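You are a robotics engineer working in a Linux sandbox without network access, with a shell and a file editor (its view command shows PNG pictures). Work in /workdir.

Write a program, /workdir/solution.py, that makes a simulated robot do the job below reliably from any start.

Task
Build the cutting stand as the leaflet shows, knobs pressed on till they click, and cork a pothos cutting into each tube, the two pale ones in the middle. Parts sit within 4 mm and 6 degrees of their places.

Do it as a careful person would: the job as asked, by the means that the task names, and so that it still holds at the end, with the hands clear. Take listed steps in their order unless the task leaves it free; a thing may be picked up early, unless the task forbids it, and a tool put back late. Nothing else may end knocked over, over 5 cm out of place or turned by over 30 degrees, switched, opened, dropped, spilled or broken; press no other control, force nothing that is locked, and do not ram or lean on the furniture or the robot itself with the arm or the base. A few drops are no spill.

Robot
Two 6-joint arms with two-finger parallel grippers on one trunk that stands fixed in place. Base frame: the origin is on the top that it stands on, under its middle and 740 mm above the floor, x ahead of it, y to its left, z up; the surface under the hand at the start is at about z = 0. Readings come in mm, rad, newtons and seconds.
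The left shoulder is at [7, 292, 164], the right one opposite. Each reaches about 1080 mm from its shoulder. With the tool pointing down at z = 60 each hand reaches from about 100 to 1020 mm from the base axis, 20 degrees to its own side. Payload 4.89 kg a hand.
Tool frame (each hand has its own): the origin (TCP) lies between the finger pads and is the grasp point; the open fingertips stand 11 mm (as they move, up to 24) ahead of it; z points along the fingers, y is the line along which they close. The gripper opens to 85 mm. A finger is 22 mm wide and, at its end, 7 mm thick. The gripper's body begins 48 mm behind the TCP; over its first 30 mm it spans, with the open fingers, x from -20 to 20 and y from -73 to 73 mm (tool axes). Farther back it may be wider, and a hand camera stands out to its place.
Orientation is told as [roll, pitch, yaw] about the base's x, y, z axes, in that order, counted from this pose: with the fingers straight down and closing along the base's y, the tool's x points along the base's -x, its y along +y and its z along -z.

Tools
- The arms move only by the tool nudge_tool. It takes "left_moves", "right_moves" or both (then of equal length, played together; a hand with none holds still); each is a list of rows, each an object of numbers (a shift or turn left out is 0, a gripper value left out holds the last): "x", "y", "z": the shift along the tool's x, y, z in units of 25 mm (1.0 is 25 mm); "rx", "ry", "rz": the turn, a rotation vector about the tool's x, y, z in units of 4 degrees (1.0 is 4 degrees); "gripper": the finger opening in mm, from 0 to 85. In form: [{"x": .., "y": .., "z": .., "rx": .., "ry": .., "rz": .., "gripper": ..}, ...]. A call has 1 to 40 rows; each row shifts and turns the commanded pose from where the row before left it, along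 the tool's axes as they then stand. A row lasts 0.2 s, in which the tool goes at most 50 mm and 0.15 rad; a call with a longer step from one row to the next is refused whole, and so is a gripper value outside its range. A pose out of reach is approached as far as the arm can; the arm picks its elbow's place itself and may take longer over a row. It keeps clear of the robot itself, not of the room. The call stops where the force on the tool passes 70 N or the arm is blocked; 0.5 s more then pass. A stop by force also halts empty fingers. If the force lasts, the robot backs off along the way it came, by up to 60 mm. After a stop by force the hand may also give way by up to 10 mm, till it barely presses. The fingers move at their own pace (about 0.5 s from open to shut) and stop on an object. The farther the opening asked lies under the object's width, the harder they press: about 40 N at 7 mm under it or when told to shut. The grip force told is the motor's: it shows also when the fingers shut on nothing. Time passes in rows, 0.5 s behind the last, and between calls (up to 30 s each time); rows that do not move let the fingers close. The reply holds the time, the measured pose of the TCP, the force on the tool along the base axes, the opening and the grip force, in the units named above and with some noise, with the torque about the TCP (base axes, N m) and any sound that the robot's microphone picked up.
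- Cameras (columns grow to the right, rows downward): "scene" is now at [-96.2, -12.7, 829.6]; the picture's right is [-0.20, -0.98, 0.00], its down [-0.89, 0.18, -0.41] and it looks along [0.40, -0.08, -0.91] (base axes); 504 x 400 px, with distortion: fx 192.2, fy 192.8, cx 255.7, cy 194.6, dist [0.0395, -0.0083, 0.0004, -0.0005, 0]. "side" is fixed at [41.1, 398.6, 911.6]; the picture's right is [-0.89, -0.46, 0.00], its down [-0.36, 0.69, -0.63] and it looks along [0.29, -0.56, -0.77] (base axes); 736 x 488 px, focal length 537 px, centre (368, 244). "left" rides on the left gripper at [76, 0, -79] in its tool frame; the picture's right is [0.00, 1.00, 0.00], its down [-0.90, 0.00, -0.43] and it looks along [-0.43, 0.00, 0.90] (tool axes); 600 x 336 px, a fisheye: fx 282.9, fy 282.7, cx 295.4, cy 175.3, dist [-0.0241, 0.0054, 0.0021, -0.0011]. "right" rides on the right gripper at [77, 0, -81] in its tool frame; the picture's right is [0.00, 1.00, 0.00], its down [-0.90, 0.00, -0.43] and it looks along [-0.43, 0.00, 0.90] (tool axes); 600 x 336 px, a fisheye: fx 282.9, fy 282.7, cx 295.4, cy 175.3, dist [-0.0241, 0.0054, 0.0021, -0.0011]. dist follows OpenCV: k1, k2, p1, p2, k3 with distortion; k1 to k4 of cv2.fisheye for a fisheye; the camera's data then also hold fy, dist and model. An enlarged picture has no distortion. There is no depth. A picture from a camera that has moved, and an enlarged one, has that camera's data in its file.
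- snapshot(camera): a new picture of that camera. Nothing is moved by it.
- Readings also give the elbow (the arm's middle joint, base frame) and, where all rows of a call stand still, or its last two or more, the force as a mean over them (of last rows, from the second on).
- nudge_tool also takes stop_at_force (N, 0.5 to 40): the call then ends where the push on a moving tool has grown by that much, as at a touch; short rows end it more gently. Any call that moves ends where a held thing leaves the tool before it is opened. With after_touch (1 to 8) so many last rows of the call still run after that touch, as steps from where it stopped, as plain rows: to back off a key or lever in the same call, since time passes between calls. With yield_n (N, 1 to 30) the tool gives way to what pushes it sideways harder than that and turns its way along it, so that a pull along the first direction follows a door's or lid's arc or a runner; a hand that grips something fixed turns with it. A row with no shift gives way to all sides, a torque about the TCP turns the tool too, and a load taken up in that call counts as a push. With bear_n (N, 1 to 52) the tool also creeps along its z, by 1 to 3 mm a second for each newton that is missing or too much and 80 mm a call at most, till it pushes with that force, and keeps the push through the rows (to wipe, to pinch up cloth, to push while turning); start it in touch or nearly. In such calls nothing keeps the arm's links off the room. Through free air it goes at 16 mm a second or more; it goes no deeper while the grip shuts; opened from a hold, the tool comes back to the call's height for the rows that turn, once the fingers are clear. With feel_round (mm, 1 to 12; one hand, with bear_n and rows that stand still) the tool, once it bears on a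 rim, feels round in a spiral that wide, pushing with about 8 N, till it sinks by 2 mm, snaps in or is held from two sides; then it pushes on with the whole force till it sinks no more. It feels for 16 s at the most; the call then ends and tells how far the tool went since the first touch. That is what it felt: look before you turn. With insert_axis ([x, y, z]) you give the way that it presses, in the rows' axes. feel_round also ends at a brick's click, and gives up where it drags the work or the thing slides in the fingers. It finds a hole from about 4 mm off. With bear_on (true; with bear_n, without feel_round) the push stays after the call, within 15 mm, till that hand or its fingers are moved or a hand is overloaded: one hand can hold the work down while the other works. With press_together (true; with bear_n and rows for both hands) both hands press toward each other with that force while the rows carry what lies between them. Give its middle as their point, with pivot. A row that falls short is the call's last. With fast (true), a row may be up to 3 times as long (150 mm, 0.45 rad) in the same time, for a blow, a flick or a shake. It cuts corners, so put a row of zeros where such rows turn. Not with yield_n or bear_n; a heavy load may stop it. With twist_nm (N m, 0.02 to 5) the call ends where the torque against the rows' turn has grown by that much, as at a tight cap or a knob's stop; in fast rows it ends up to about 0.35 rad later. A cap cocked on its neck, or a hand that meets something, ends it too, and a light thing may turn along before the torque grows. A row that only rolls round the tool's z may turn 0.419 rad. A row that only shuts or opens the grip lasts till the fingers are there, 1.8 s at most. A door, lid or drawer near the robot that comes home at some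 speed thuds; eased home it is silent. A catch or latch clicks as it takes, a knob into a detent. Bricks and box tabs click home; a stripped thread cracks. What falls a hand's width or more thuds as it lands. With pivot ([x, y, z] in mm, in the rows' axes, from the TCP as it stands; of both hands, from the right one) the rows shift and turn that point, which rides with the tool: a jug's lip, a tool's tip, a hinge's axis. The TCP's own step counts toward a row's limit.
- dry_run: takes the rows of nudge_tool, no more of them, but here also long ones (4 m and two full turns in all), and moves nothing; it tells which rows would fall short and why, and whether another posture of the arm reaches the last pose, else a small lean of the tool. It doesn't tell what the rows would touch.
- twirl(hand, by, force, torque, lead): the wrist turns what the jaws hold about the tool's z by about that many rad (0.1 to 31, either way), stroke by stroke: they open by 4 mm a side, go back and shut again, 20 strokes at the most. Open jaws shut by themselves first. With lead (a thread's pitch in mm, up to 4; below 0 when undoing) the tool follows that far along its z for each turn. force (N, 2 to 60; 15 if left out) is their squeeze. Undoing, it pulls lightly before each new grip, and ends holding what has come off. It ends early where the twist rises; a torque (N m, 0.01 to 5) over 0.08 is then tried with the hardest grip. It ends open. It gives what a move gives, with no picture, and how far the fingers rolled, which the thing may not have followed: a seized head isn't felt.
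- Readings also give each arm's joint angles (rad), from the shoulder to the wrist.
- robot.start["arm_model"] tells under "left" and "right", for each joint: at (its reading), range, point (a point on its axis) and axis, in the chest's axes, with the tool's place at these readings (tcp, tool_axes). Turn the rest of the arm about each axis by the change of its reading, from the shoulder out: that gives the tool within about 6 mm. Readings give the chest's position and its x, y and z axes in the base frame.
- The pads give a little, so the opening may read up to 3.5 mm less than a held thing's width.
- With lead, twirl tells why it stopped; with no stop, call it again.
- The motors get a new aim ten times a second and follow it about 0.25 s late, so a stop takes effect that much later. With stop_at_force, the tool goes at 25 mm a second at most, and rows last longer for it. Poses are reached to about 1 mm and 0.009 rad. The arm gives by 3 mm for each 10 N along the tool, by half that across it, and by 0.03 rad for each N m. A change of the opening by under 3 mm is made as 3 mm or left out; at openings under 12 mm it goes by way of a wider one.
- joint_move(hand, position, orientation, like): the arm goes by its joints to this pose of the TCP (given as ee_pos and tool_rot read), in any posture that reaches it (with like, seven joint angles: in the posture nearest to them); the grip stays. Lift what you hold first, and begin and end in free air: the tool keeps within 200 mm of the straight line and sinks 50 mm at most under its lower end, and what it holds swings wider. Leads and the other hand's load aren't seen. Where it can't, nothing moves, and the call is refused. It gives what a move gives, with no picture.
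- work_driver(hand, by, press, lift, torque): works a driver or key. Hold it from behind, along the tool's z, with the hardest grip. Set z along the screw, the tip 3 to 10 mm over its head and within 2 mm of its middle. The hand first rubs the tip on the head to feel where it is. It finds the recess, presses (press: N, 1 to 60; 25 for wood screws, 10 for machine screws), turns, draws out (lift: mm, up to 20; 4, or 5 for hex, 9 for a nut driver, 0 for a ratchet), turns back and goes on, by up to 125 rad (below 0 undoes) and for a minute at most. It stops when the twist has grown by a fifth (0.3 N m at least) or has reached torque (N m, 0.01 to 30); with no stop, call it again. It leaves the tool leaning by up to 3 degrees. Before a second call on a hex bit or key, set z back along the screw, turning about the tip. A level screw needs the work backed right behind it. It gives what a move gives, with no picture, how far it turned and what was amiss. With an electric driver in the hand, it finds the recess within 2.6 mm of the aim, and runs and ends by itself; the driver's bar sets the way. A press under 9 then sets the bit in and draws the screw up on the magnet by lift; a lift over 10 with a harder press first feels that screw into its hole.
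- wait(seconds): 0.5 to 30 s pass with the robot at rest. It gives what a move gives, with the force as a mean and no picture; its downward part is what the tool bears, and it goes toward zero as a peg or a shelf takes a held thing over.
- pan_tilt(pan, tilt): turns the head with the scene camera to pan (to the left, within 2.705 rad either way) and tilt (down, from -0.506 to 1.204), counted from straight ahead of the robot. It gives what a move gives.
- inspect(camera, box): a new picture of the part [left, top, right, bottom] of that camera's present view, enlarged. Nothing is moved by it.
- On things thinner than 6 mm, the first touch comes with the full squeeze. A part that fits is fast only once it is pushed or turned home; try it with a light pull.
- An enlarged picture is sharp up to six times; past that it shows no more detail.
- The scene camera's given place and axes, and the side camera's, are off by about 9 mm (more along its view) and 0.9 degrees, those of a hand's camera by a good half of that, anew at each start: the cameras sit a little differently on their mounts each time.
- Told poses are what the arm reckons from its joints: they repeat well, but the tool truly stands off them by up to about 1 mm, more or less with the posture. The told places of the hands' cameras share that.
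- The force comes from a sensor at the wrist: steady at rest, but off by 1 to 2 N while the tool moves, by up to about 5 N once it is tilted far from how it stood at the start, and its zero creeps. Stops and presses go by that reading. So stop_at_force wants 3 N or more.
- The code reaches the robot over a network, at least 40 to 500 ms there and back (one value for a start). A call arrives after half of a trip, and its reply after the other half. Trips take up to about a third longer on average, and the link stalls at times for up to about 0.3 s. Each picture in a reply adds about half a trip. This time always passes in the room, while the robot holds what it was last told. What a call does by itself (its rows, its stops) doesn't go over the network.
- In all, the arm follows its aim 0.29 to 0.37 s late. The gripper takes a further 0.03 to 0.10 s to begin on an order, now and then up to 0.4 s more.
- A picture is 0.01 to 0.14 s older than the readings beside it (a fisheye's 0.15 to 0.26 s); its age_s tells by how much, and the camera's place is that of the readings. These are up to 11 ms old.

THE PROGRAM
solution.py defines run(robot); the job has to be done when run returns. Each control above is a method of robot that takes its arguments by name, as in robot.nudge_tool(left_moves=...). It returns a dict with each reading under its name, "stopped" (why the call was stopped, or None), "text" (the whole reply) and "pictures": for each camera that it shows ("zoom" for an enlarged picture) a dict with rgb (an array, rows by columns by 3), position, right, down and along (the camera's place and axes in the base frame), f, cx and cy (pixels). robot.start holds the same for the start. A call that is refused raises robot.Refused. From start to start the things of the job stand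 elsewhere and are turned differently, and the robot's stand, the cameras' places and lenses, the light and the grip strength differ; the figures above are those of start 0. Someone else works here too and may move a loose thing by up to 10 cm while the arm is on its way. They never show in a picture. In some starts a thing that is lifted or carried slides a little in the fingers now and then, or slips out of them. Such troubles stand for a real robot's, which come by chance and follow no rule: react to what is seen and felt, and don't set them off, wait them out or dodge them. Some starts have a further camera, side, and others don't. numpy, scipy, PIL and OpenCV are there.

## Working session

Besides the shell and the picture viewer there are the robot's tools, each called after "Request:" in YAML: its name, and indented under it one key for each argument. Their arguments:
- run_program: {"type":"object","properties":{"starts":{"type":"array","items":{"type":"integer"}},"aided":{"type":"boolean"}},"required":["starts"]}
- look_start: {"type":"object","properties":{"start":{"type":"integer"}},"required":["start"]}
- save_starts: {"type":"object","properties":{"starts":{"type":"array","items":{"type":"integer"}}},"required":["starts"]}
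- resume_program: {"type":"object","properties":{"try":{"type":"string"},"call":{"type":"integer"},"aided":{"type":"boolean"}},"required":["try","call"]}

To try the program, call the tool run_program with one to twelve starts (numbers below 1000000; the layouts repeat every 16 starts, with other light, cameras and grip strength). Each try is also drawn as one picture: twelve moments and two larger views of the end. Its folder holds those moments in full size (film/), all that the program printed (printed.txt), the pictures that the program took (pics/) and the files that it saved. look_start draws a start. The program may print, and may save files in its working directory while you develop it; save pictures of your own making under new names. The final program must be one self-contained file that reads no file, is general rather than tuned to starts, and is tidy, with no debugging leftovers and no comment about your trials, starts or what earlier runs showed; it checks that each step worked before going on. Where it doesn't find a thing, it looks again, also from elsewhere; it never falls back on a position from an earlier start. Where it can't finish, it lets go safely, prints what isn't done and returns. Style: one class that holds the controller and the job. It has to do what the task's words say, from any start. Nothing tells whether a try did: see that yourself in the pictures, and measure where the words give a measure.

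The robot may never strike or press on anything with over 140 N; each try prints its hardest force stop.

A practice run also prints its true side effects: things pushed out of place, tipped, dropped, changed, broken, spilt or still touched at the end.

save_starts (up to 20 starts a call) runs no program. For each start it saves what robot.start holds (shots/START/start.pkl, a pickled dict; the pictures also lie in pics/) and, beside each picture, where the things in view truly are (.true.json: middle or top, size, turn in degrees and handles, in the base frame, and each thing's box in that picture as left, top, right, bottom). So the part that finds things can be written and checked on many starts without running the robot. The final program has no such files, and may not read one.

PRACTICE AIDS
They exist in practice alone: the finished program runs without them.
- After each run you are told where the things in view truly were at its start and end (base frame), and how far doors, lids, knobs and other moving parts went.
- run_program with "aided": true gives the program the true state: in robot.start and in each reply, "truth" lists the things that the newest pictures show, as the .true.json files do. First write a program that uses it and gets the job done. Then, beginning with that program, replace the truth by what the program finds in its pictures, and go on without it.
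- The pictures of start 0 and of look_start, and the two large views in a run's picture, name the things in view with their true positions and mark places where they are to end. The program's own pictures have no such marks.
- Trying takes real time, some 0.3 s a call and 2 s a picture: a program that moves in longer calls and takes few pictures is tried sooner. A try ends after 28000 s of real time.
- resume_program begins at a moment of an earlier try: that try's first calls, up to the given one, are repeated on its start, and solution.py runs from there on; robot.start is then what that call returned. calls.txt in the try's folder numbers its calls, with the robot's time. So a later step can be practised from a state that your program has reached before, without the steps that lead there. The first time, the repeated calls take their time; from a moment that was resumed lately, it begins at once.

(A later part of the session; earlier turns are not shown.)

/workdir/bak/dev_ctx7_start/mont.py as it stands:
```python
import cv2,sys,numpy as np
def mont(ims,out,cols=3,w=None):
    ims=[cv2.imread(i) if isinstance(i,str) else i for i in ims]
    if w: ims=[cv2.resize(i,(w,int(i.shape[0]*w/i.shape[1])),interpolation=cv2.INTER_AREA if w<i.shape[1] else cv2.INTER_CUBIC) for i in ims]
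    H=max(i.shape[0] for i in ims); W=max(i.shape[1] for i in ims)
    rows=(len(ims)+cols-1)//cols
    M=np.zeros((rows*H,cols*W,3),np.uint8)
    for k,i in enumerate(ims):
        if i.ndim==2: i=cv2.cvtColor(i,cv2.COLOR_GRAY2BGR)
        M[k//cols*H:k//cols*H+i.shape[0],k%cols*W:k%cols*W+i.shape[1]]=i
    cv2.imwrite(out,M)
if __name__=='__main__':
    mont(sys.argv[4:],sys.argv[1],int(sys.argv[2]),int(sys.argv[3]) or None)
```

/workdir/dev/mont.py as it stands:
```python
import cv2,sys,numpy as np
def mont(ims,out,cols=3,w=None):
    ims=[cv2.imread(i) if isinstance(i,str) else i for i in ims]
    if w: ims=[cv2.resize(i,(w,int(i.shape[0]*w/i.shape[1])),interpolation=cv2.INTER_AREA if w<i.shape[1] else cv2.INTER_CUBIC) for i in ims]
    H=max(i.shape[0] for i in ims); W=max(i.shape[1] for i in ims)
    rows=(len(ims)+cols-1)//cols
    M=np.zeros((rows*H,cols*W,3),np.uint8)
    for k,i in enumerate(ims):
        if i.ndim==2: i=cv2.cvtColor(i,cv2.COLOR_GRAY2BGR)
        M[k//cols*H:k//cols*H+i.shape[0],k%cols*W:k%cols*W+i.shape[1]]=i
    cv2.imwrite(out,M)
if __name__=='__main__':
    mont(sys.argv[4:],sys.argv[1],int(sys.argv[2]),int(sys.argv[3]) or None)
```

Request:
run_program:
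  starts: [208,209,210,211,212,213]

```text
start 208: the program ran to its end; ended at 1309 s after 535 calls; force stops 0; side effects: none; picture: runs/070_start208/film.png
truly, at the start (base frame, mm): stand plinth middle [336.0, -36.0, 14.0], turned -89.0 degrees; wooden upright middle [422.0, -4.0, 9.0], turned 91.0 degrees; wooden upright middle [464.0, -182.0, 9.0], turned -126.0 degrees; tube rail middle [235.0, -57.0, 8.0], turned -88.0 degrees; glass tube middle [238.0, 208.0, 79.0], turned 91.0 degrees; glass tube middle [294.0, 208.0, 79.0], turned 91.0 degrees; glass tube middle [350.0, 209.0, 79.0], turned 91.0 degrees; glass tube middle [406.0, 210.0, 79.0], turned 91.0 degrees; dark pothos cutting middle [194.0, -364.0, 94.0], turned -144.0 degrees; pale pothos cutting middle [351.0, -456.0, 20.0], turned 104.0 degrees; pale pothos cutting middle [446.0, -486.0, 12.0], turned -24.0 degrees; dark pothos cutting middle [457.0, -281.0, 25.0], turned -18.0 degrees; brass knob middle [61.0, 91.0, 12.0], turned -89.0 degrees; brass knob middle [163.0, -32.0, 12.0], turned 65.0 degrees; cutting stand leaflet middle [634.0, -115.0, 133.0], turned -91.0 degrees; tube holder middle [322.0, 209.0, 21.0], turned -89.0 degrees
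truly, at the end (base frame, mm): stand plinth middle [336.0, -36.0, 14.0], turned -89.0 degrees; wooden upright middle [334.0, 118.0, 76.0], turned 90.0 degrees; wooden upright middle [338.0, -192.0, 76.0], turned -89.0 degrees; tube rail middle [336.0, -37.0, 121.0], turned -89.0 degrees; glass tube middle [337.0, -135.0, 83.0], turned 61.0 degrees; glass tube middle [337.0, -70.0, 83.0], turned 64.0 degrees; glass tube middle [336.0, -3.0, 83.0], turned 59.0 degrees; glass tube middle [334.0, 63.0, 83.0], turned 61.0 degrees; dark pothos cutting middle [337.0, -136.0, 159.0], turned 68.0 degrees; pale pothos cutting middle [331.0, -3.0, 154.0], turned 175.0 degrees; pale pothos cutting middle [335.0, -75.0, 154.0], turned -117.0 degrees; dark pothos cutting middle [334.0, 62.0, 159.0], turned -99.0 degrees; brass knob middle [334.0, 118.0, 141.0], turned -44.0 degrees; brass knob middle [338.0, -192.0, 140.0], turned 66.0 degrees

start 209: the program ran to its end; ended at 1644 s after 593 calls; force stops 0; side effects: none; picture: runs/070_start209/film.png
truly, at the start (base frame, mm): stand plinth middle [360.0, -61.0, 14.0], turned -88.0 degrees; wooden upright middle [457.0, 76.0, 9.0], turned 94.0 degrees; wooden upright middle [459.0, -173.0, 9.0], turned -101.0 degrees; tube rail middle [229.0, -70.0, 8.0], turned -89.0 degrees; glass tube middle [209.0, 183.0, 79.0], turned 90.0 degrees; glass tube middle [265.0, 184.0, 79.0], turned 90.0 degrees; glass tube middle [321.0, 184.0, 79.0], turned 90.0 degrees; glass tube middle [377.0, 184.0, 79.0], turned 90.0 degrees; dark pothos cutting middle [303.0, -261.0, 15.0], turned 82.0 degrees; pale pothos cutting middle [225.0, -372.0, 19.0], turned 24.0 degrees; pale pothos cutting middle [457.0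, -321.0, 101.0], turned -172.0 degrees; dark pothos cutting middle [568.0, -301.0, 14.0], turned -131.0 degrees; brass knob middle [101.0, 106.0, 12.0], turned 169.0 degrees; brass knob middle [156.0, 42.0, 12.0], turned 129.0 degrees; cutting holder middle [354.0, -320.0, 51.0], turned -90.0 degrees; cutting stand leaflet middle [630.0, -38.0, 133.0], turned -90.0 degrees
truly, at the end (base frame, mm): stand plinth middle [360.0, -61.0, 14.0], turned -88.0 degrees; wooden upright middle [355.0, 94.0, 76.0], turned 92.0 degrees; wooden upright middle [365.0, -216.0, 76.0], turned -88.0 degrees; tube rail middle [360.0, -60.0, 121.0], turned -88.0 degrees; glass tube middle [363.0, -160.0, 83.0], turned 62.0 degrees; glass tube middle [360.0, -93.0, 83.0], turned 62.0 degrees; glass tube middle [359.0, -27.0, 83.0], turned 62.0 degrees; glass tube middle [357.0, 38.0, 83.0], turned 77.0 degrees; dark pothos cutting middle [357.0, 38.0, 159.0], turned 129.0 degrees; pale pothos cutting middle [356.0, -96.0, 154.0], turned -152.0 degrees; pale pothos cutting middle [362.0, -31.0, 154.0], turned -49.0 degrees; dark pothos cutting middle [362.0, -160.0, 159.0], turned -91.0 degrees; brass knob middle [355.0, 94.0, 140.0], turned -140.0 degrees; brass knob middle [365.0, -216.0, 140.0], turned 86.0 degrees

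start 210: the program ran to its end; ended at 1085 s after 464 calls; force stops 0; side effects: none; picture: runs/070_start210/film.png
truly, at the start (base frame, mm): stand plinth middle [362.0, -53.0, 14.0], turned -87.0 degrees; wooden upright middle [458.0, 42.0, 9.0], turned 97.0 degrees; wooden upright middle [484.0, -117.0, 9.0], turned -83.0 degrees; tube rail middle [206.0, -24.0, 8.0], turned -93.0 degrees; glass tube middle [361.0, 229.0, 79.0], turned 87.0 degrees; glass tube middle [417.0, 226.0, 79.0], turned 87.0 degrees; glass tube middle [473.0, 224.0, 79.0], turned 87.0 degrees; glass tube middle [529.0, 221.0, 79.0], turned 87.0 degrees; dark pothos cutting middle [196.0, -24.0, 30.0], turned -139.0 degrees; pale pothos cutting middle [149.0, -172.0, 19.0], turned 46.0 degrees; pale pothos cutting middle [547.0, -376.0, 11.0], turned 169.0 degrees; dark pothos cutting middle [505.0, -414.0, 26.0], turned 103.0 degrees; brass knob middle [254.0, 196.0, 12.0], turned 152.0 degrees; brass knob middle [109.0, 197.0, 12.0], turned 109.0 degrees; cutting stand leaflet middle [629.0, -53.0, 133.0], turned -88.0 degrees; board stack leaflet middle [628.0, 510.0, 133.0], turned -90.0 degrees
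truly, at the end (base frame, mm): stand plinth middle [362.0, -53.0, 14.0], turned -87.0 degrees; wooden upright middle [355.0, 101.0, 76.0], turned 93.0 degrees; wooden upright middle [369.0, -208.0, 76.0], turned -87.0 degrees; tube rail middle [362.0, -53.0, 121.0], turned -87.0 degrees; glass tube middle [357.0, 46.0, 83.0], turned 63.0 degrees; glass tube middle [361.0, -21.0, 83.0], turned 63.0 degrees; glass tube middle [363.0, -85.0, 83.0], turned 47.0 degrees; glass tube middle [367.0, -152.0, 83.0], turned 48.0 degrees; dark pothos cutting middle [357.0, 45.0, 159.0], turned 113.0 degrees; pale pothos cutting middle [357.0, -23.0, 154.0], turned -151.0 degrees; pale pothos cutting middle [366.0, -90.0, 154.0], turned -61.0 degrees; dark pothos cutting middle [367.0, -152.0, 159.0], turned -129.0 degrees; brass knob middle [355.0, 101.0, 140.0], turned 141.0 degrees; brass knob middle [369.0, -208.0, 140.0], turned 83.0 degrees

start 211: the program ran to its end; ended at 1188 s after 471 calls; force stops 0; side effects: none; picture: runs/070_start211/film.png
truly, at the start (base frame, mm): stand plinth middle [351.0, 20.0, 14.0], turned -80.0 degrees; wooden upright middle [495.0, 94.0, 9.0], turned 93.0 degrees; wooden upright middle [479.0, -93.0, 9.0], turned -93.0 degrees; tube rail middle [231.0, 27.0, 8.0], turned -89.0 degrees; glass tube middle [302.0, 292.0, 79.0], turned 107.0 degrees; glass tube middle [356.0, 309.0, 79.0], turned 107.0 degrees; glass tube middle [409.0, 325.0, 79.0], turned 107.0 degrees; glass tube middle [463.0, 342.0, 79.0], turned 107.0 degrees; dark pothos cutting middle [113.0, -241.0, 14.0], turned -83.0 degrees; pale pothos cutting middle [313.0, -220.0, 101.0], turned -175.0 degrees; pale pothos cutting middle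 [418.0, -340.0, 12.0], turned 124.0 degrees; dark pothos cutting middle [118.0, -124.0, 14.0], turned 104.0 degrees; brass knob middle [179.0, 344.0, 12.0], turned -160.0 degrees; brass knob middle [131.0, 160.0, 12.0], turned 31.0 degrees; board stack leaflet middle [628.0, 610.0, 133.0], turned -90.0 degrees; cutting holder middle [354.0, -220.0, 51.0], turned -90.0 degrees
truly, at the end (base frame, mm): stand plinth middle [351.0, 20.0, 14.0], turned -80.0 degrees; wooden upright middle [323.0, 172.0, 76.0], turned 100.0 degrees; wooden upright middle [379.0, -133.0, 76.0], turned -79.0 degrees; tube rail middle [351.0, 19.0, 121.0], turned -79.0 degrees; glass tube middle [368.0, -78.0, 83.0], turned 55.0 degrees; glass tube middle [357.0, -13.0, 83.0], turned 56.0 degrees; glass tube middle [344.0, 53.0, 83.0], turned 71.0 degrees; glass tube middle [333.0, 117.0, 83.0], turned 71.0 degrees; dark pothos cutting middle [368.0, -78.0, 159.0], turned 130.0 degrees; pale pothos cutting middle [351.0, -11.0, 154.0], turned 161.0 degrees; pale pothos cutting middle [349.0, 51.0, 154.0], turned -12.0 degrees; dark pothos cutting middle [332.0, 116.0, 159.0], turned 157.0 degrees; brass knob middle [323.0, 172.0, 140.0], turned -177.0 degrees; brass knob middle [379.0, -133.0, 140.0], turned 27.0 degrees

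start 212: the program ran to its end; ended at 1489 s after 517 calls; force stops 0; side effects: none; picture: runs/070_start212/film.png
truly, at the start (base frame, mm): stand plinth middle [346.0, 52.0, 14.0], turned -94.0 degrees; wooden upright middle [457.0, 191.0, 9.0], turned 96.0 degrees; wooden upright middle [471.0, -41.0, 9.0], turned -92.0 degrees; tube rail middle [229.0, 9.0, 8.0], turned -89.0 degrees; glass tube middle [266.0, 348.0, 79.0], turned 88.0 degrees; glass tube middle [322.0, 347.0, 79.0], turned 88.0 degrees; glass tube middle [378.0, 345.0, 79.0], turned 88.0 degrees; glass tube middle [434.0, 343.0, 79.0], turned 88.0 degrees; dark pothos cutting middle [153.0, -123.0, 14.0], turned -133.0 degrees; pale pothos cutting middle [114.0, 23.0, 33.0], turned 48.0 degrees; pale pothos cutting middle [626.0, -215.0, 12.0], turned -6.0 degrees; dark pothos cutting middle [357.0, -277.0, 21.0], turned -151.0 degrees; brass knob middle [91.0, 25.0, 12.0], turned 49.0 degrees; brass knob middle [88.0, 195.0, 12.0], turned 147.0 degrees; tube holder middle [350.0, 346.0, 21.0], turned -92.0 degrees; spacer batten middle [439.0, 530.0, 10.0], turned -180.0 degrees
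truly, at the end (base frame, mm): stand plinth middle [346.0, 52.0, 14.0], turned -94.0 degrees; wooden upright middle [336.0, -103.0, 76.0], turned -94.0 degrees; wooden upright middle [356.0, 207.0, 76.0], turned 86.0 degrees; tube rail middle [346.0, 52.0, 121.0], turned -94.0 degrees; glass tube middle [352.0, 150.0, 83.0], turned 42.0 degrees; glass tube middle [348.0, 85.0, 83.0], turned 41.0 degrees; glass tube middle [344.0, 19.0, 83.0], turned 41.0 degrees; glass tube middle [340.0, -46.0, 83.0], turned 26.0 degrees; dark pothos cutting middle [351.0, 150.0, 159.0], turned 46.0 degrees; pale pothos cutting middle [352.0, 89.0, 154.0], turned 39.0 degrees; pale pothos cutting middle [346.0, 24.0, 154.0], turned 69.0 degrees; dark pothos cutting middle [340.0, -46.0, 159.0], turned -133.0 degrees; brass knob middle [356.0, 207.0, 140.0], turned 31.0 degrees; brass knob middle [337.0, -103.0, 141.0], turned 160.0 degrees

start 213: the program ran to its end; ended at 1121 s after 426 calls; force stops 0; side effects: none; picture: runs/070_start213/film.png
truly, at the start (base frame, mm): stand plinth middle [359.0, 38.0, 14.0], turned -92.0 degrees; wooden upright middle [457.0, 126.0, 9.0], turned 78.0 degrees; wooden upright middle [468.0, -29.0, 9.0], turned -83.0 degrees; tube rail middle [252.0, 51.0, 8.0], turned -86.0 degrees; glass tube middle [339.0, 334.0, 79.0], turned 96.0 degrees; glass tube middle [395.0, 333.0, 79.0], turned 92.0 degrees; glass tube middle [451.0, 335.0, 79.0], turned 92.0 degrees; glass tube middle [507.0, 338.0, 79.0], turned 92.0 degrees; dark pothos cutting middle [11.0, -146.0, 14.0], turned -74.0 degrees; pale pothos cutting middle [247.0, -229.0, 101.0], turned 168.0 degrees; pale pothos cutting middle [430.0, -387.0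, 12.0], turned -166.0 degrees; dark pothos cutting middle [170.0, 20.0, 14.0], turned 29.0 degrees; brass knob middle [191.0, 260.0, 12.0], turned -50.0 degrees; brass knob middle [36.0, 123.0, 12.0], turned 33.0 degrees; board stack leaflet middle [628.0, 610.0, 133.0], turned -90.0 degrees; spacer batten middle [496.0, 530.0, 10.0], turned -180.0 degrees
truly, at the end (base frame, mm): stand plinth middle [359.0, 38.0, 14.0], turned -92.0 degrees; wooden upright middle [365.0, 193.0, 76.0], turned 88.0 degrees; wooden upright middle [353.0, -117.0, 76.0], turned -92.0 degrees; tube rail middle [359.0, 38.0, 121.0], turned -92.0 degrees; glass tube middle [354.0, -61.0, 83.0], turned 44.0 degrees; glass tube middle [356.0, 5.0, 83.0], turned 43.0 degrees; glass tube middle [360.0, 71.0, 83.0], turned 58.0 degrees; glass tube middle [363.0, 137.0, 83.0], turned 58.0 degrees; dark pothos cutting middle [363.0, 137.0, 159.0], turned -131.0 degrees; pale pothos cutting middle [360.0, 66.0, 154.0], turned -80.0 degrees; pale pothos cutting middle [359.0, 0.0, 154.0], turned -64.0 degrees; dark pothos cutting middle [354.0, -62.0, 159.0], turned -28.0 degrees; brass knob middle [365.0, 193.0, 140.0], turned -49.0 degrees; brass knob middle [353.0, -117.0, 140.0], turned 47.0 degrees
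```

```bash
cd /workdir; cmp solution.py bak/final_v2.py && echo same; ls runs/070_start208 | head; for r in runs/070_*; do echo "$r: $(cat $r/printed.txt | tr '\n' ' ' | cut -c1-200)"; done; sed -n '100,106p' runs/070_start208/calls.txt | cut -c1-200
```

```text
same
calls.txt
film
film.png
pics
printed.txt
solution.py
runs/070_start208: 
runs/070_start209: 
runs/070_start210: 
runs/070_start211: 
runs/070_start212: 
runs/070_start213: 
100 289.1 s nudge_tool
101 298.7 s nudge_tool
102 298.8 s inspect
103 302.3 s nudge_tool
104 302.3 s inspect
105 305.2 s nudge_tool
106 312.8 s nudge_tool
```

View /workdir/runs/070_start208/film.png

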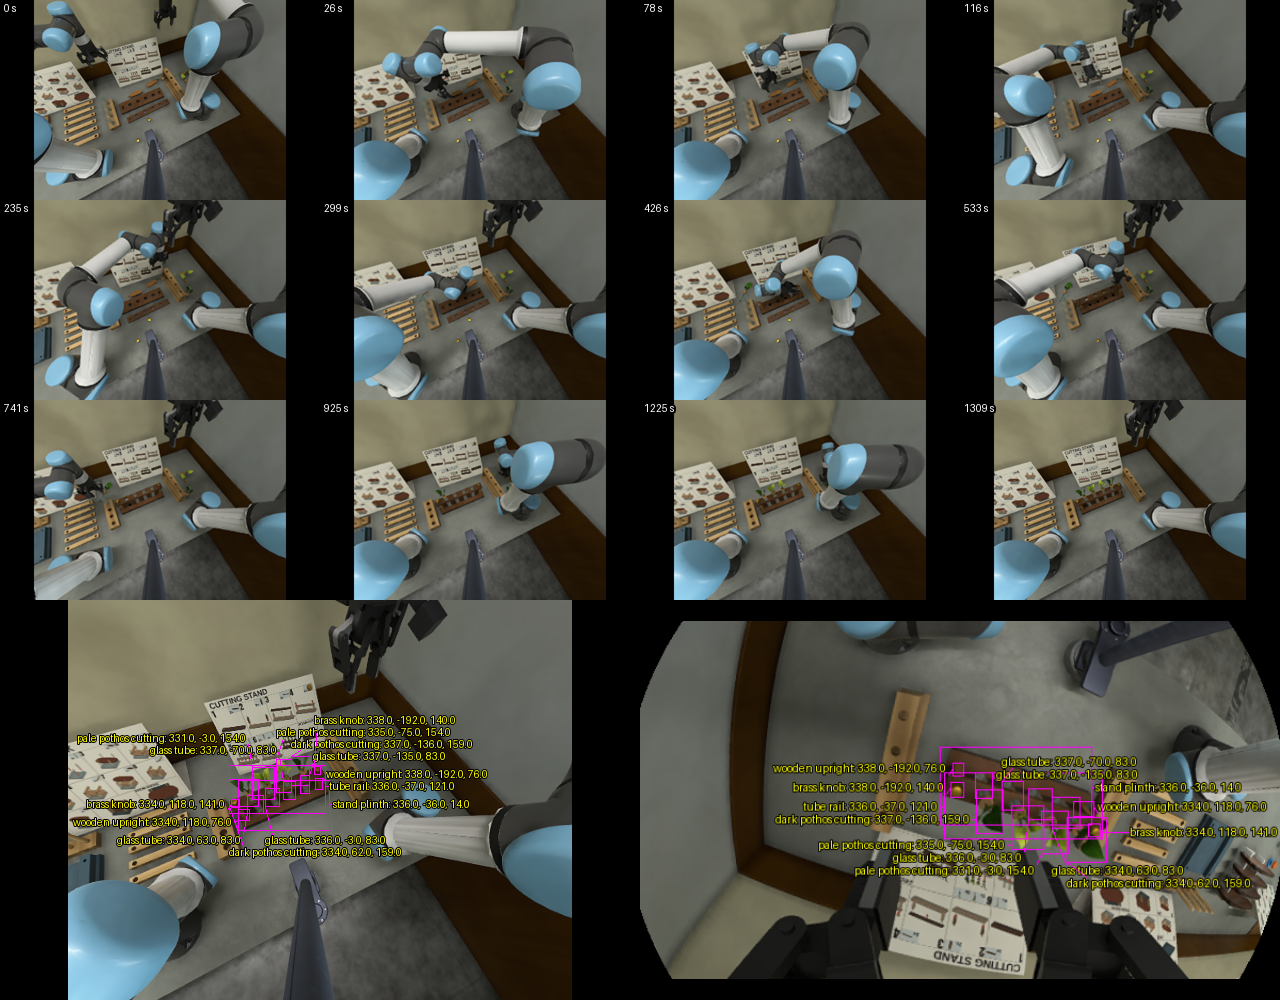

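Request:
run_program:
  starts: [214,215,216,217,218,219]

```text
start 214: the program ran to its end; ended at 1158 s after 507 calls; force stops 0; side effects: none; picture: runs/071_start214/film.png
truly, at the start (base frame, mm): stand plinth middle [368.0, -77.0, 14.0], turned -90.0 degrees; wooden upright middle [490.0, 39.0, 9.0], turned 91.0 degrees; wooden upright middle [473.0, -107.0, 9.0], turned -88.0 degrees; tube rail middle [221.0, -21.0, 8.0], turned -83.0 degrees; glass tube middle [312.0, 195.0, 79.0], turned 89.0 degrees; glass tube middle [368.0, 194.0, 79.0], turned 89.0 degrees; glass tube middle [424.0, 193.0, 79.0], turned 89.0 degrees; glass tube middle [480.0, 191.0, 79.0], turned 89.0 degrees; dark pothos cutting middle [153.0, -11.0, 19.0], turned -115.0 degrees; pale pothos cutting middle [358.0, -154.0, 36.0], turned -78.0 degrees; pale pothos cutting middle [483.0, -331.0, 101.0], turned -158.0 degrees; dark pothos cutting middle [192.0, -271.0, 14.0], turned 125.0 degrees; brass knob middle [224.0, 226.0, 12.0], turned -137.0 degrees; brass knob middle [107.0, -109.0, 12.0], turned -120.0 degrees; cutting stand leaflet middle [628.0, -60.0, 133.0], turned -90.0 degrees; tube holder middle [396.0, 193.0, 21.0], turned -91.0 degrees
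truly, at the end (base frame, mm): stand plinth middle [368.0, -77.0, 14.0], turned -90.0 degrees; wooden upright middle [367.0, -232.0, 76.0], turned -91.0 degrees; wooden upright middle [370.0, 78.0, 76.0], turned 90.0 degrees; tube rail middle [369.0, -77.0, 121.0], turned -91.0 degrees; glass tube middle [369.0, 23.0, 83.0], turned 75.0 degrees; glass tube middle [369.0, -43.0, 83.0], turned 59.0 degrees; glass tube middle [367.0, -109.0, 83.0], turned 59.0 degrees; glass tube middle [367.0, -176.0, 83.0], turned 42.0 degrees; dark pothos cutting middle [367.0, -176.0, 159.0], turned -125.0 degrees; pale pothos cutting middle [372.0, -48.0, 154.0], turned -63.0 degrees; pale pothos cutting middle [368.0, -115.0, 154.0], turned -91.0 degrees; dark pothos cutting middle [369.0, 22.0, 159.0], turned 49.0 degrees; brass knob middle [370.0, 78.0, 140.0], turned -153.0 degrees; brass knob middle [367.0, -232.0, 140.0], turned -165.0 degrees

start 215: the program ran to its end; ended at 1436 s after 606 calls; force stops 0; side effects: none; picture: runs/071_start215/film.png
truly, at the start (base frame, mm): stand plinth middle [335.0, 19.0, 14.0], turned -87.0 degrees; wooden upright middle [467.0, 133.0, 9.0], turned 87.0 degrees; wooden upright middle [467.0, -56.0, 9.0], turned -96.0 degrees; tube rail middle [168.0, 72.0, 8.0], turned 102.0 degrees; glass tube middle [304.0, 277.0, 79.0], turned 93.0 degrees; glass tube middle [360.0, 280.0, 79.0], turned 93.0 degrees; glass tube middle [416.0, 283.0, 79.0], turned 93.0 degrees; glass tube middle [472.0, 286.0, 79.0], turned 93.0 degrees; dark pothos cutting middle [123.0, 87.0, 19.0], turned -114.0 degrees; pale pothos cutting middle [201.0, -110.0, 28.0], turned -103.0 degrees; pale pothos cutting middle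 [404.0, -233.0, 101.0], turned -156.0 degrees; dark pothos cutting middle [448.0, -341.0, 14.0], turned 128.0 degrees; brass knob middle [186.0, 358.0, 12.0], turned 96.0 degrees; brass knob middle [240.0, 355.0, 12.0], turned -135.0 degrees; board stack leaflet middle [628.0, 610.0, 133.0], turned -90.0 degrees; spacer batten middle [496.0, 530.0, 10.0], turned -180.0 degrees
truly, at the end (base frame, mm): stand plinth middle [335.0, 19.0, 14.0], turned -87.0 degrees; wooden upright middle [344.0, -135.0, 76.0], turned -86.0 degrees; wooden upright middle [325.0, 174.0, 76.0], turned 94.0 degrees; tube rail middle [335.0, 20.0, 121.0], turned 94.0 degrees; glass tube middle [340.0, -78.0, 83.0], turned 49.0 degrees; glass tube middle [336.0, -12.0, 83.0], turned 49.0 degrees; glass tube middle [332.0, 52.0, 83.0], turned 78.0 degrees; glass tube middle [328.0, 119.0, 83.0], turned 63.0 degrees; dark pothos cutting middle [341.0, -79.0, 159.0], turned 179.0 degrees; pale pothos cutting middle [328.0, 49.0, 154.0], turned -135.0 degrees; pale pothos cutting middle [342.0, -14.0, 154.0], turned -17.0 degrees; dark pothos cutting middle [329.0, 119.0, 159.0], turned 129.0 degrees; brass knob middle [325.0, 174.0, 140.0], turned 99.0 degrees; brass knob middle [344.0, -135.0, 140.0], turned 169.0 degrees

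start 216: the program ran to its end; ended at 1534 s after 614 calls; force stops 0; side effects: none; picture: runs/071_start216/film.png
truly, at the start (base frame, mm): stand plinth middle [379.0, -82.0, 14.0], turned -90.0 degrees; wooden upright middle [481.0, 23.0, 9.0], turned 99.0 degrees; wooden upright middle [473.0, -133.0, 9.0], turned -37.0 degrees; tube rail middle [216.0, -67.0, 8.0], turned -89.0 degrees; glass tube middle [228.0, 232.0, 79.0], turned 76.0 degrees; glass tube middle [282.0, 218.0, 79.0], turned 76.0 degrees; glass tube middle [336.0, 204.0, 79.0], turned 76.0 degrees; glass tube middle [391.0, 190.0, 79.0], turned 76.0 degrees; dark pothos cutting middle [214.0, -256.0, 14.0], turned -105.0 degrees; pale pothos cutting middle [183.0, -204.0, 16.0], turned -71.0 degrees; pale pothos cutting middle [527.0, -217.0, 19.0], turned -9.0 degrees; dark pothos cutting middle [218.0, -166.0, 23.0], turned -100.0 degrees; brass knob middle [277.0, 4.0, 12.0], turned -34.0 degrees; brass knob middle [152.0, 294.0, 12.0], turned 142.0 degrees; cutting holder middle [340.0, -317.0, 51.0], turned -90.0 degrees; cutting stand leaflet middle [629.0, -32.0, 133.0], turned -89.0 degrees
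truly, at the end (base frame, mm): stand plinth middle [379.0, -82.0, 14.0], turned -90.0 degrees; wooden upright middle [380.0, -237.0, 76.0], turned -90.0 degrees; wooden upright middle [379.0, 73.0, 76.0], turned 90.0 degrees; tube rail middle [379.0, -81.0, 121.0], turned -90.0 degrees; glass tube middle [379.0, 17.0, 83.0], turned 60.0 degrees; glass tube middle [379.0, -48.0, 83.0], turned 45.0 degrees; glass tube middle [379.0, -114.0, 83.0], turned 45.0 degrees; glass tube middle [379.0, -181.0, 83.0], turned 46.0 degrees; dark pothos cutting middle [379.0, 17.0, 159.0], turned -131.0 degrees; pale pothos cutting middle [381.0, -43.0, 154.0], turned 75.0 degrees; pale pothos cutting middle [374.0, -117.0, 154.0], turned -152.0 degrees; dark pothos cutting middle [379.0, -180.0, 159.0], turned -142.0 degrees; brass knob middle [380.0, -237.0, 140.0], turned -47.0 degrees; brass knob middle [379.0, 73.0, 140.0], turned 129.0 degrees

start 217: the program ran to its end; ended at 1110 s after 481 calls; force stops 0; side effects: none; picture: runs/071_start217/film.png
truly, at the start (base frame, mm): stand plinth middle [327.0, -16.0, 14.0], turned -93.0 degrees; wooden upright middle [441.0, 92.0, 9.0], turned 87.0 degrees; wooden upright middle [430.0, -99.0, 9.0], turned -90.0 degrees; tube rail middle [180.0, -23.0, 8.0], turned -81.0 degrees; glass tube middle [244.0, 247.0, 79.0], turned 83.0 degrees; glass tube middle [300.0, 239.0, 79.0], turned 83.0 degrees; glass tube middle [355.0, 232.0, 79.0], turned 83.0 degrees; glass tube middle [411.0, 225.0, 79.0], turned 83.0 degrees; dark pothos cutting middle [296.0, -382.0, 14.0], turned -85.0 degrees; pale pothos cutting middle [275.0, -257.0, 101.0], turned 179.0 degrees; pale pothos cutting middle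 [395.0, -347.0, 12.0], turned -103.0 degrees; dark pothos cutting middle [387.0, -408.0, 14.0], turned 61.0 degrees; brass knob middle [95.0, -108.0, 12.0], turned -138.0 degrees; brass knob middle [97.0, 224.0, 12.0], turned -49.0 degrees; cutting holder middle [316.0, -257.0, 51.0], turned -90.0 degrees; cutting stand leaflet middle [583.0, 6.0, 133.0], turned -91.0 degrees
truly, at the end (base frame, mm): stand plinth middle [327.0, -16.0, 14.0], turned -93.0 degrees; wooden upright middle [319.0, -171.0, 76.0], turned -93.0 degrees; wooden upright middle [336.0, 138.0, 76.0], turned 87.0 degrees; tube rail middle [328.0, -16.0, 121.0], turned -93.0 degrees; glass tube middle [333.0, 83.0, 83.0], turned 57.0 degrees; glass tube middle [329.0, 17.0, 83.0], turned 57.0 degrees; glass tube middle [325.0, -49.0, 83.0], turned 42.0 degrees; glass tube middle [321.0, -115.0, 83.0], turned 42.0 degrees; dark pothos cutting middle [333.0, 84.0, 159.0], turned -39.0 degrees; pale pothos cutting middle [323.0, 19.0, 154.0], turned 158.0 degrees; pale pothos cutting middle [320.0, -46.0, 154.0], turned 150.0 degrees; dark pothos cutting middle [321.0, -114.0, 159.0], turned -118.0 degrees; brass knob middle [319.0, -171.0, 140.0], turned -171.0 degrees; brass knob middle [336.0, 138.0, 140.0], turned -36.0 degrees

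start 218: the program ran to its end; ended at 1233 s after 502 calls; force stops 0; side effects: none; picture: runs/071_start218/film.png
truly, at the start (base frame, mm): stand plinth middle [354.0, -77.0, 14.0], turned -99.0 degrees; wooden upright middle [469.0, 33.0, 9.0], turned 90.0 degrees; wooden upright middle [469.0, -153.0, 9.0], turned -90.0 degrees; tube rail middle [229.0, -70.0, 8.0], turned -89.0 degrees; glass tube middle [232.0, 187.0, 79.0], turned 98.0 degrees; glass tube middle [287.0, 194.0, 79.0], turned 98.0 degrees; glass tube middle [343.0, 202.0, 79.0], turned 98.0 degrees; glass tube middle [398.0, 209.0, 79.0], turned 98.0 degrees; dark pothos cutting middle [167.0, -154.0, 19.0], turned -46.0 degrees; pale pothos cutting middle [145.0, -140.0, 20.0], turned 38.0 degrees; pale pothos cutting middle [453.0, -483.0, 12.0], turned 167.0 degrees; dark pothos cutting middle [601.0, -250.0, 16.0], turned 140.0 degrees; brass knob middle [84.0, 203.0, 12.0], turned -26.0 degrees; brass knob middle [113.0, -50.0, 12.0], turned 47.0 degrees; cutting stand leaflet middle [620.0, -32.0, 133.0], turned -94.0 degrees; cutting holder middle [354.0, -320.0, 51.0], turned -90.0 degrees
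truly, at the end (base frame, mm): stand plinth middle [354.0, -77.0, 14.0], turned -99.0 degrees; wooden upright middle [378.0, 76.0, 76.0], turned 81.0 degrees; wooden upright middle [329.0, -230.0, 76.0], turned -100.0 degrees; tube rail middle [354.0, -77.0, 121.0], turned -99.0 degrees; glass tube middle [337.0, -176.0, 83.0], turned 51.0 degrees; glass tube middle [348.0, -110.0, 83.0], turned 66.0 degrees; glass tube middle [358.0, -44.0, 83.0], turned 66.0 degrees; glass tube middle [369.0, 20.0, 83.0], turned 81.0 degrees; dark pothos cutting middle [369.0, 20.0, 159.0], turned 134.0 degrees; pale pothos cutting middle [360.0, -50.0, 154.0], turned -73.0 degrees; pale pothos cutting middle [352.0, -105.0, 154.0], turned 48.0 degrees; dark pothos cutting middle [337.0, -175.0, 159.0], turned -160.0 degrees; brass knob middle [329.0, -231.0, 141.0], turned -51.0 degrees; brass knob middle [378.0, 76.0, 140.0], turned 83.0 degrees

start 219: the program ran to its end; ended at 2000 s after 718 calls; force stops 0; side effects: none; picture: runs/071_start219/film.png
truly, at the start (base frame, mm): stand plinth middle [372.0, 94.0, 14.0], turned -90.0 degrees; wooden upright middle [489.0, 212.0, 9.0], turned 89.0 degrees; wooden upright middle [486.0, -27.0, 9.0], turned -95.0 degrees; tube rail middle [238.0, 76.0, 8.0], turned -90.0 degrees; glass tube middle [325.0, 354.0, 79.0], turned 93.0 degrees; glass tube middle [381.0, 357.0, 79.0], turned 93.0 degrees; glass tube middle [437.0, 359.0, 79.0], turned 93.0 degrees; glass tube middle [493.0, 362.0, 79.0], turned 93.0 degrees; dark pothos cutting middle [242.0, -53.0, 45.0], turned -64.0 degrees; pale pothos cutting middle [229.0, -35.0, 27.0], turned -126.0 degrees; pale pothos cutting middle [592.0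, -177.0, 19.0], turned -86.0 degrees; dark pothos cutting middle [250.0, 112.0, 29.0], turned -42.0 degrees; brass knob middle [131.0, 280.0, 12.0], turned 90.0 degrees; brass knob middle [123.0, 160.0, 12.0], turned 93.0 degrees; spacer batten middle [382.0, 580.0, 10.0], turned 180.0 degrees; spacer batten middle [439.0, 580.0, 10.0], turned -180.0 degrees
truly, at the end (base frame, mm): stand plinth middle [372.0, 94.0, 14.0], turned -90.0 degrees; wooden upright middle [372.0, 249.0, 76.0], turned 90.0 degrees; wooden upright middle [372.0, -61.0, 76.0], turned -90.0 degrees; tube rail middle [372.0, 94.0, 121.0], turned -90.0 degrees; glass tube middle [373.0, -5.0, 83.0], turned 46.0 degrees; glass tube middle [373.0, 61.0, 83.0], turned 45.0 degrees; glass tube middle [371.0, 127.0, 83.0], turned 60.0 degrees; glass tube middle [371.0, 193.0, 83.0], turned 60.0 degrees; dark pothos cutting middle [372.0, -5.0, 159.0], turned -57.0 degrees; pale pothos cutting middle [373.0, 132.0, 154.0], turned 64.0 degrees; pale pothos cutting middle [376.0, 56.0, 154.0], turned -49.0 degrees; dark pothos cutting middle [372.0, 194.0, 159.0], turned -128.0 degrees; brass knob middle [372.0, -61.0, 140.0], turned 75.0 degrees; brass knob middle [372.0, 249.0, 140.0], turned 14.0 degrees
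```

```bash
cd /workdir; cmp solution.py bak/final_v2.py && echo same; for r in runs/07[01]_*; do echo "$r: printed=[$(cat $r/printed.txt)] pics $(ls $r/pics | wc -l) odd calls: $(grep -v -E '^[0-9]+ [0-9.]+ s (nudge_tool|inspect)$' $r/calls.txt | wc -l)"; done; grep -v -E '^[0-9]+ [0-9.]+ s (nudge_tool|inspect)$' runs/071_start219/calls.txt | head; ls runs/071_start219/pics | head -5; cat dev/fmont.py
```

```text
same
runs/070_start208: printed=[] pics 260 odd calls: 0
runs/070_start209: printed=[] pics 330 odd calls: 0
runs/070_start210: printed=[] pics 236 odd calls: 0
runs/070_start211: printed=[] pics 242 odd calls: 0
runs/070_start212: printed=[] pics 266 odd calls: 0
runs/070_start213: printed=[] pics 224 odd calls: 0
runs/071_start214: printed=[] pics 238 odd calls: 0
runs/071_start215: printed=[] pics 272 odd calls: 0
runs/071_start216: printed=[] pics 312 odd calls: 0
runs/071_start217: printed=[] pics 252 odd calls: 0
runs/071_start218: printed=[] pics 234 odd calls: 0
runs/071_start219: printed=[] pics 362 odd calls: 0
000_left.json
000_left.png
000_right.json
000_right.png
000_scene.json
# mont.py RUN lo hi [size] : montage of the zoom pictures of a final-build run, by CALL number
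import sys,os,re,json,numpy as np,cv2
run,lo,hi=sys.argv[1],int(sys.argv[2]),int(sys.argv[3]); size=int(sys.argv[4]) if len(sys.argv)>4 else 300
d=f'/workdir/runs/{run}'
calls=[l.split() for l in open(d+'/calls.txt')]
ins=[(int(c[0]),c[1]) for c in calls if c[3]=='inspect']
files=sorted((int(f.split('_')[0]),f) for f in os.listdir(d+'/pics') if f.endswith('zoom.png'))
assert len(ins)==len(files),(len(ins),len(files))
ims=[]
for (n,t),(k,f) in zip(ins,files):
    if lo<=n<=hi:
        im=cv2.resize(cv2.imread(f'{d}/pics/{f}'),(size,size),interpolation=cv2.INTER_AREA); j=json.load(open(f'{d}/pics/{f[:-3]}json'))
        cv2.putText(im,f'#{n} {t}s {f[:-9]}',(3,14),0,.45,(0,255,255),1); cv2.putText(im,str(np.round(j["position"]).astype(int)),(3,size-5),0,.45,(0,255,255),1); ims.append(im)
cols=max(1,1500//size)
while len(ims)%cols: ims.append(0*ims[0])
cv2.imwrite('/workdir/v/a.png',np.vstack([np.hstack(ims[i:i+cols]) for i in range(0,len(ims),cols)])); print(len(ims))
```

Request:
run_program:
  starts: [220,221,222,223]

```text
start 220: the program ran to its end; ended at 1522 s after 538 calls; force stops 0; side effects: none; picture: runs/072_start220/film.png
truly, at the start (base frame, mm): stand plinth middle [345.0, -43.0, 14.0], turned -95.0 degrees; wooden upright middle [468.0, 42.0, 9.0], turned 96.0 degrees; wooden upright middle [469.0, -172.0, 9.0], turned -64.0 degrees; tube rail middle [234.0, -68.0, 8.0], turned -90.0 degrees; glass tube middle [330.0, 212.0, 79.0], turned 90.0 degrees; glass tube middle [386.0, 212.0, 79.0], turned 90.0 degrees; glass tube middle [442.0, 212.0, 79.0], turned 90.0 degrees; glass tube middle [498.0, 211.0, 79.0], turned 90.0 degrees; dark pothos cutting middle [424.0, -253.0, 62.0], turned -161.0 degrees; pale pothos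 cutting middle [75.0, -183.0, 19.0], turned -28.0 degrees; pale pothos cutting middle [541.0, -330.0, 19.0], turned -152.0 degrees; dark pothos cutting middle [345.0, -397.0, 69.0], turned -98.0 degrees; brass knob middle [64.0, 207.0, 12.0], turned 18.0 degrees; brass knob middle [158.0, 91.0, 12.0], turned -15.0 degrees; cutting stand leaflet middle [639.0, -53.0, 133.0], turned -90.0 degrees; tube holder middle [414.0, 212.0, 21.0], turned -90.0 degrees
truly, at the end (base frame, mm): stand plinth middle [345.0, -43.0, 14.0], turned -95.0 degrees; wooden upright middle [359.0, 111.0, 76.0], turned 85.0 degrees; wooden upright middle [332.0, -198.0, 76.0], turned -95.0 degrees; tube rail middle [346.0, -43.0, 121.0], turned -95.0 degrees; glass tube middle [354.0, 56.0, 83.0], turned 70.0 degrees; glass tube middle [349.0, -10.0, 83.0], turned 55.0 degrees; glass tube middle [342.0, -76.0, 83.0], turned 55.0 degrees; glass tube middle [337.0, -141.0, 83.0], turned 55.0 degrees; dark pothos cutting middle [337.0, -141.0, 159.0], turned -159.0 degrees; pale pothos cutting middle [343.0, -10.0, 154.0], turned 170.0 degrees; pale pothos cutting middle [337.0, -76.0, 154.0], turned -177.0 degrees; dark pothos cutting middle [354.0, 56.0, 159.0], turned -51.0 degrees; brass knob middle [359.0, 111.0, 140.0], turned 43.0 degrees; brass knob middle [332.0, -198.0, 140.0], turned -20.0 degrees

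start 221: the program ran to its end; ended at 1435 s after 530 calls; force stops 0; side effects: none; picture: runs/072_start221/film.png
truly, at the start (base frame, mm): stand plinth middle [372.0, -70.0, 14.0], turned -92.0 degrees; wooden upright middle [475.0, 84.0, 9.0], turned 100.0 degrees; wooden upright middle [477.0, -167.0, 9.0], turned -84.0 degrees; tube rail middle [155.0, -49.0, 8.0], turned -93.0 degrees; glass tube middle [291.0, 235.0, 79.0], turned 81.0 degrees; glass tube middle [346.0, 226.0, 79.0], turned 81.0 degrees; glass tube middle [402.0, 218.0, 79.0], turned 81.0 degrees; glass tube middle [457.0, 210.0, 79.0], turned 81.0 degrees; dark pothos cutting middle [278.0, -260.0, 14.0], turned 1.0 degrees; pale pothos cutting middle [299.0, -220.0, 12.0], turned -157.0 degrees; pale pothos cutting middle [533.0, -478.0, 12.0], turned 140.0 degrees; dark pothos cutting middle [297.0, -124.0, 28.0], turned -140.0 degrees; brass knob middle [110.0, 194.0, 12.0], turned -125.0 degrees; brass knob middle [193.0, 187.0, 12.0], turned -117.0 degrees; cutting stand leaflet middle [627.0, -45.0, 133.0], turned -89.0 degrees; cutting holder middle [459.0, -346.0, 51.0], turned -97.0 degrees
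truly, at the end (base frame, mm): stand plinth middle [372.0, -70.0, 14.0], turned -92.0 degrees; wooden upright middle [367.0, -225.0, 76.0], turned -92.0 degrees; wooden upright middle [378.0, 85.0, 76.0], turned 88.0 degrees; tube rail middle [372.0, -70.0, 121.0], turned -92.0 degrees; glass tube middle [375.0, 29.0, 83.0], turned 58.0 degrees; glass tube middle [373.0, -37.0, 83.0], turned 58.0 degrees; glass tube middle [371.0, -103.0, 83.0], turned 58.0 degrees; glass tube middle [368.0, -169.0, 83.0], turned 58.0 degrees; dark pothos cutting middle [369.0, -168.0, 159.0], turned 31.0 degrees; pale pothos cutting middle [376.0, -106.0, 154.0], turned -33.0 degrees; pale pothos cutting middle [376.0, -41.0, 154.0], turned -64.0 degrees; dark pothos cutting middle [375.0, 29.0, 159.0], turned 167.0 degrees; brass knob middle [378.0, 85.0, 140.0], turned -113.0 degrees; brass knob middle [367.0, -225.0, 140.0], turned -135.0 degrees

start 222: the program ran to its end; ended at 1677 s after 550 calls; force stops 0; side effects: none; picture: runs/072_start222/film.png
truly, at the start (base frame, mm): stand plinth middle [304.0, 103.0, 14.0], turned 89.0 degrees; wooden upright middle [417.0, 169.0, 9.0], turned 89.0 degrees; wooden upright middle [409.0, -47.0, 9.0], turned -139.0 degrees; tube rail middle [136.0, 94.0, 8.0], turned -81.0 degrees; glass tube middle [252.0, 343.0, 79.0], turned 105.0 degrees; glass tube middle [306.0, 357.0, 79.0], turned 105.0 degrees; glass tube middle [360.0, 372.0, 79.0], turned 105.0 degrees; glass tube middle [414.0, 386.0, 79.0], turned 105.0 degrees; dark pothos cutting middle [189.0, -20.0, 32.0], turned 122.0 degrees; pale pothos cutting middle [174.0, -268.0, 11.0], turned 78.0 degrees; pale pothos cutting middle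 [420.0, -157.0, 9.0], turned 83.0 degrees; dark pothos cutting middle [271.0, -310.0, 14.0], turned -85.0 degrees; brass knob middle [146.0, 309.0, 12.0], turned -103.0 degrees; brass knob middle [-60.0, 310.0, 12.0], turned -149.0 degrees; board stack leaflet middle [578.0, 660.0, 133.0], turned -90.0 degrees; cutting stand leaflet middle [569.0, 53.0, 133.0], turned -85.0 degrees
truly, at the end (base frame, mm): stand plinth middle [304.0, 103.0, 14.0], turned 89.0 degrees; wooden upright middle [303.0, -52.0, 76.0], turned -91.0 degrees; wooden upright middle [305.0, 258.0, 76.0], turned 89.0 degrees; tube rail middle [304.0, 103.0, 121.0], turned -91.0 degrees; glass tube middle [281.0, 424.0, 79.0], turned 86.0 degrees; glass tube middle [333.0, 417.0, 79.0], turned 86.0 degrees; glass tube middle [389.0, 413.0, 79.0], turned 86.0 degrees; glass tube middle [444.0, 409.0, 79.0], turned 86.0 degrees; dark pothos cutting middle [453.0, -316.0, 14.0], turned 141.0 degrees; pale pothos cutting middle [174.0, -268.0, 11.0], turned 78.0 degrees; pale pothos cutting middle [420.0, -156.0, 9.0], turned 82.0 degrees; dark pothos cutting middle [271.0, -310.0, 14.0], turned -85.0 degrees; brass knob middle [305.0, 258.0, 140.0], turned -102.0 degrees; brass knob middle [303.0, -52.0, 140.0], turned -105.0 degrees
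Not done: the tube, -99 mm from the plinth's middle.
Not done: the tube, -33 mm from the plinth's middle.
Not done: the tube, 33 mm from the plinth's middle.
Not done: the tube, 99 mm from the plinth's middle.
Not done: the dark cutting, 99 mm from the plinth's middle.
Not done: the pale cutting, 33 mm from the plinth's middle.
Not done: the pale cutting, -33 mm from the plinth's middle.
Not done: the dark cutting, -99 mm from the plinth's middle.

start 223: the program ran to its end; ended at 1844 s after 650 calls; force stops 0; side effects: none; picture: runs/072_start223/film.png
truly, at the start (base frame, mm): stand plinth middle [352.0, -82.0, 14.0], turned -89.0 degrees; wooden upright middle [475.0, 66.0, 9.0], turned 94.0 degrees; wooden upright middle [443.0, -175.0, 9.0], turned -90.0 degrees; tube rail middle [229.0, -70.0, 8.0], turned -89.0 degrees; glass tube middle [271.0, 194.0, 79.0], turned 92.0 degrees; glass tube middle [326.0, 196.0, 79.0], turned 92.0 degrees; glass tube middle [382.0, 198.0, 79.0], turned 92.0 degrees; glass tube middle [438.0, 200.0, 79.0], turned 92.0 degrees; dark pothos cutting middle [267.0, -374.0, 14.0], turned -80.0 degrees; pale pothos cutting middle [81.0, -196.0, 19.0], turned -53.0 degrees; pale pothos cutting middle [486.0, -278.0, 19.0], turned 163.0 degrees; dark pothos cutting middle [183.0, -191.0, 14.0], turned 33.0 degrees; brass knob middle [202.0, 209.0, 12.0], turned -133.0 degrees; brass knob middle [86.0, -4.0, 12.0], turned 174.0 degrees; tube holder middle [354.0, 197.0, 21.0], turned -88.0 degrees; cutting stand leaflet middle [628.0, -60.0, 133.0], turned -90.0 degrees
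truly, at the end (base frame, mm): stand plinth middle [352.0, -82.0, 14.0], turned -89.0 degrees; wooden upright middle [351.0, 73.0, 76.0], turned 91.0 degrees; wooden upright middle [354.0, -237.0, 76.0], turned -90.0 degrees; tube rail middle [353.0, -81.0, 121.0], turned -90.0 degrees; glass tube middle [354.0, -181.0, 83.0], turned 56.0 degrees; glass tube middle [353.0, -114.0, 83.0], turned 61.0 degrees; glass tube middle [352.0, -48.0, 83.0], turned 61.0 degrees; glass tube middle [352.0, 18.0, 83.0], turned 61.0 degrees; dark pothos cutting middle [353.0, -180.0, 159.0], turned 52.0 degrees; pale pothos cutting middle [347.0, -51.0, 154.0], turned -153.0 degrees; pale pothos cutting middle [353.0, -109.0, 154.0], turned 90.0 degrees; dark pothos cutting middle [352.0, 18.0, 159.0], turned -50.0 degrees; brass knob middle [354.0, -237.0, 140.0], turned -162.0 degrees; brass knob middle [351.0, 73.0, 140.0], turned -156.0 degrees
```

```bash
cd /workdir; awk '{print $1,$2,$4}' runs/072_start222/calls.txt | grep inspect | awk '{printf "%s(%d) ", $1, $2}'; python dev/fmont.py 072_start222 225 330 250
```

```text
3(6) 5(10) 7(13) 9(17) 11(23) 13(27) 15(29) 17(32) 20(45) 22(49) 24(52) 26(56) 28(59) 30(64) 32(70) 34(72) 37(82) 39(85) 41(89) 43(92) 45(130) 47(134) 49(138) 53(154) 55(160) 57(162) 60(176) 62(180) 64(186) 67(198) 82(237) 84(241) 87(249) 92(262) 98(270) 101(282) 103(287) 106(294) 111(307) 117(316) 120(328) 122(333) 125(342) 130(351) 136(361) 138(369) 140(373) 142(380) 145(391) 150(404) 164(431) 166(435) 168(440) 171(452) 176(461) 190(489) 192(494) 194(499) 196(502) 198(505) 201(517) 209(533) 211(537) 213(541) 215(545) 217(549) 220(560) 229(578) 231(583) 233(586) 235(590) 237(596) 239(599) 241(605) 243(607) 245(615) 247(622) 249(626) 251(629) 253(637) 255(643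) 258(654) 260(658) 262(662) 264(667) 266(678) 268(682) 270(685) 272(690) 274(693) 277(702) 280(714) 282(718) 284(723) 286(727) 288(730) 291(740) 293(748) 295(751) 297(756) 299(760) 301(764) 304(774) 306(781) 308(785) 310(790) 312(793) 314(796) 318(810) 326(822) 328(827) 330(831) 332(834) 334(840) 336(846) 338(852) 340(855) 342(869) 344(874) 346(883) 348(889) 350(897) 352(901) 354(909) 356(914) 358(919) 360(922) 362(932) 364(937) 366(940) 368(943) 370(957) 372(960) 374(966) 376(969) 378(972) 381(983) 383(990) 385(993) 387(998) 389(1002) 391(1006) 394(1017) 396(1024) 398(1027) 400(1033) 402(1036) 404(1039) 407(1050) 409(1056) 411(1063) 413(1071) 415(1076) 417(1082) 420(1092) 428(1106) 430(1109) 432(1112) 434(1116) 436(1130) 438(1135) 440(1141) 442(1145) 444(1152) 446(1159) 448(1167) 450(1180) 452(1185) 454(1219) 456(1233) 459(1259) 461(1274) 463(1288) 467(1326) 469(1341) 472(1368) 474(1383) 476(1397) 479(1437) 481(1452) 484(1479) 487(1499) 489(1503) 492(1516) 494(1522) 496(1526) 498(1530) 500(1534) 502(1538) 505(1550) 513(1564) 515(1568) 517(1571) 519(1573) 521(1578) 523(1583) 525(1585) 527(1589) 529(1601) 531(1607) 533(1613) 535(1616) 537(1628) 539(1637) 541(1644) 543(1656) 545(1662) 547(1666) 549(1668) 48
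```

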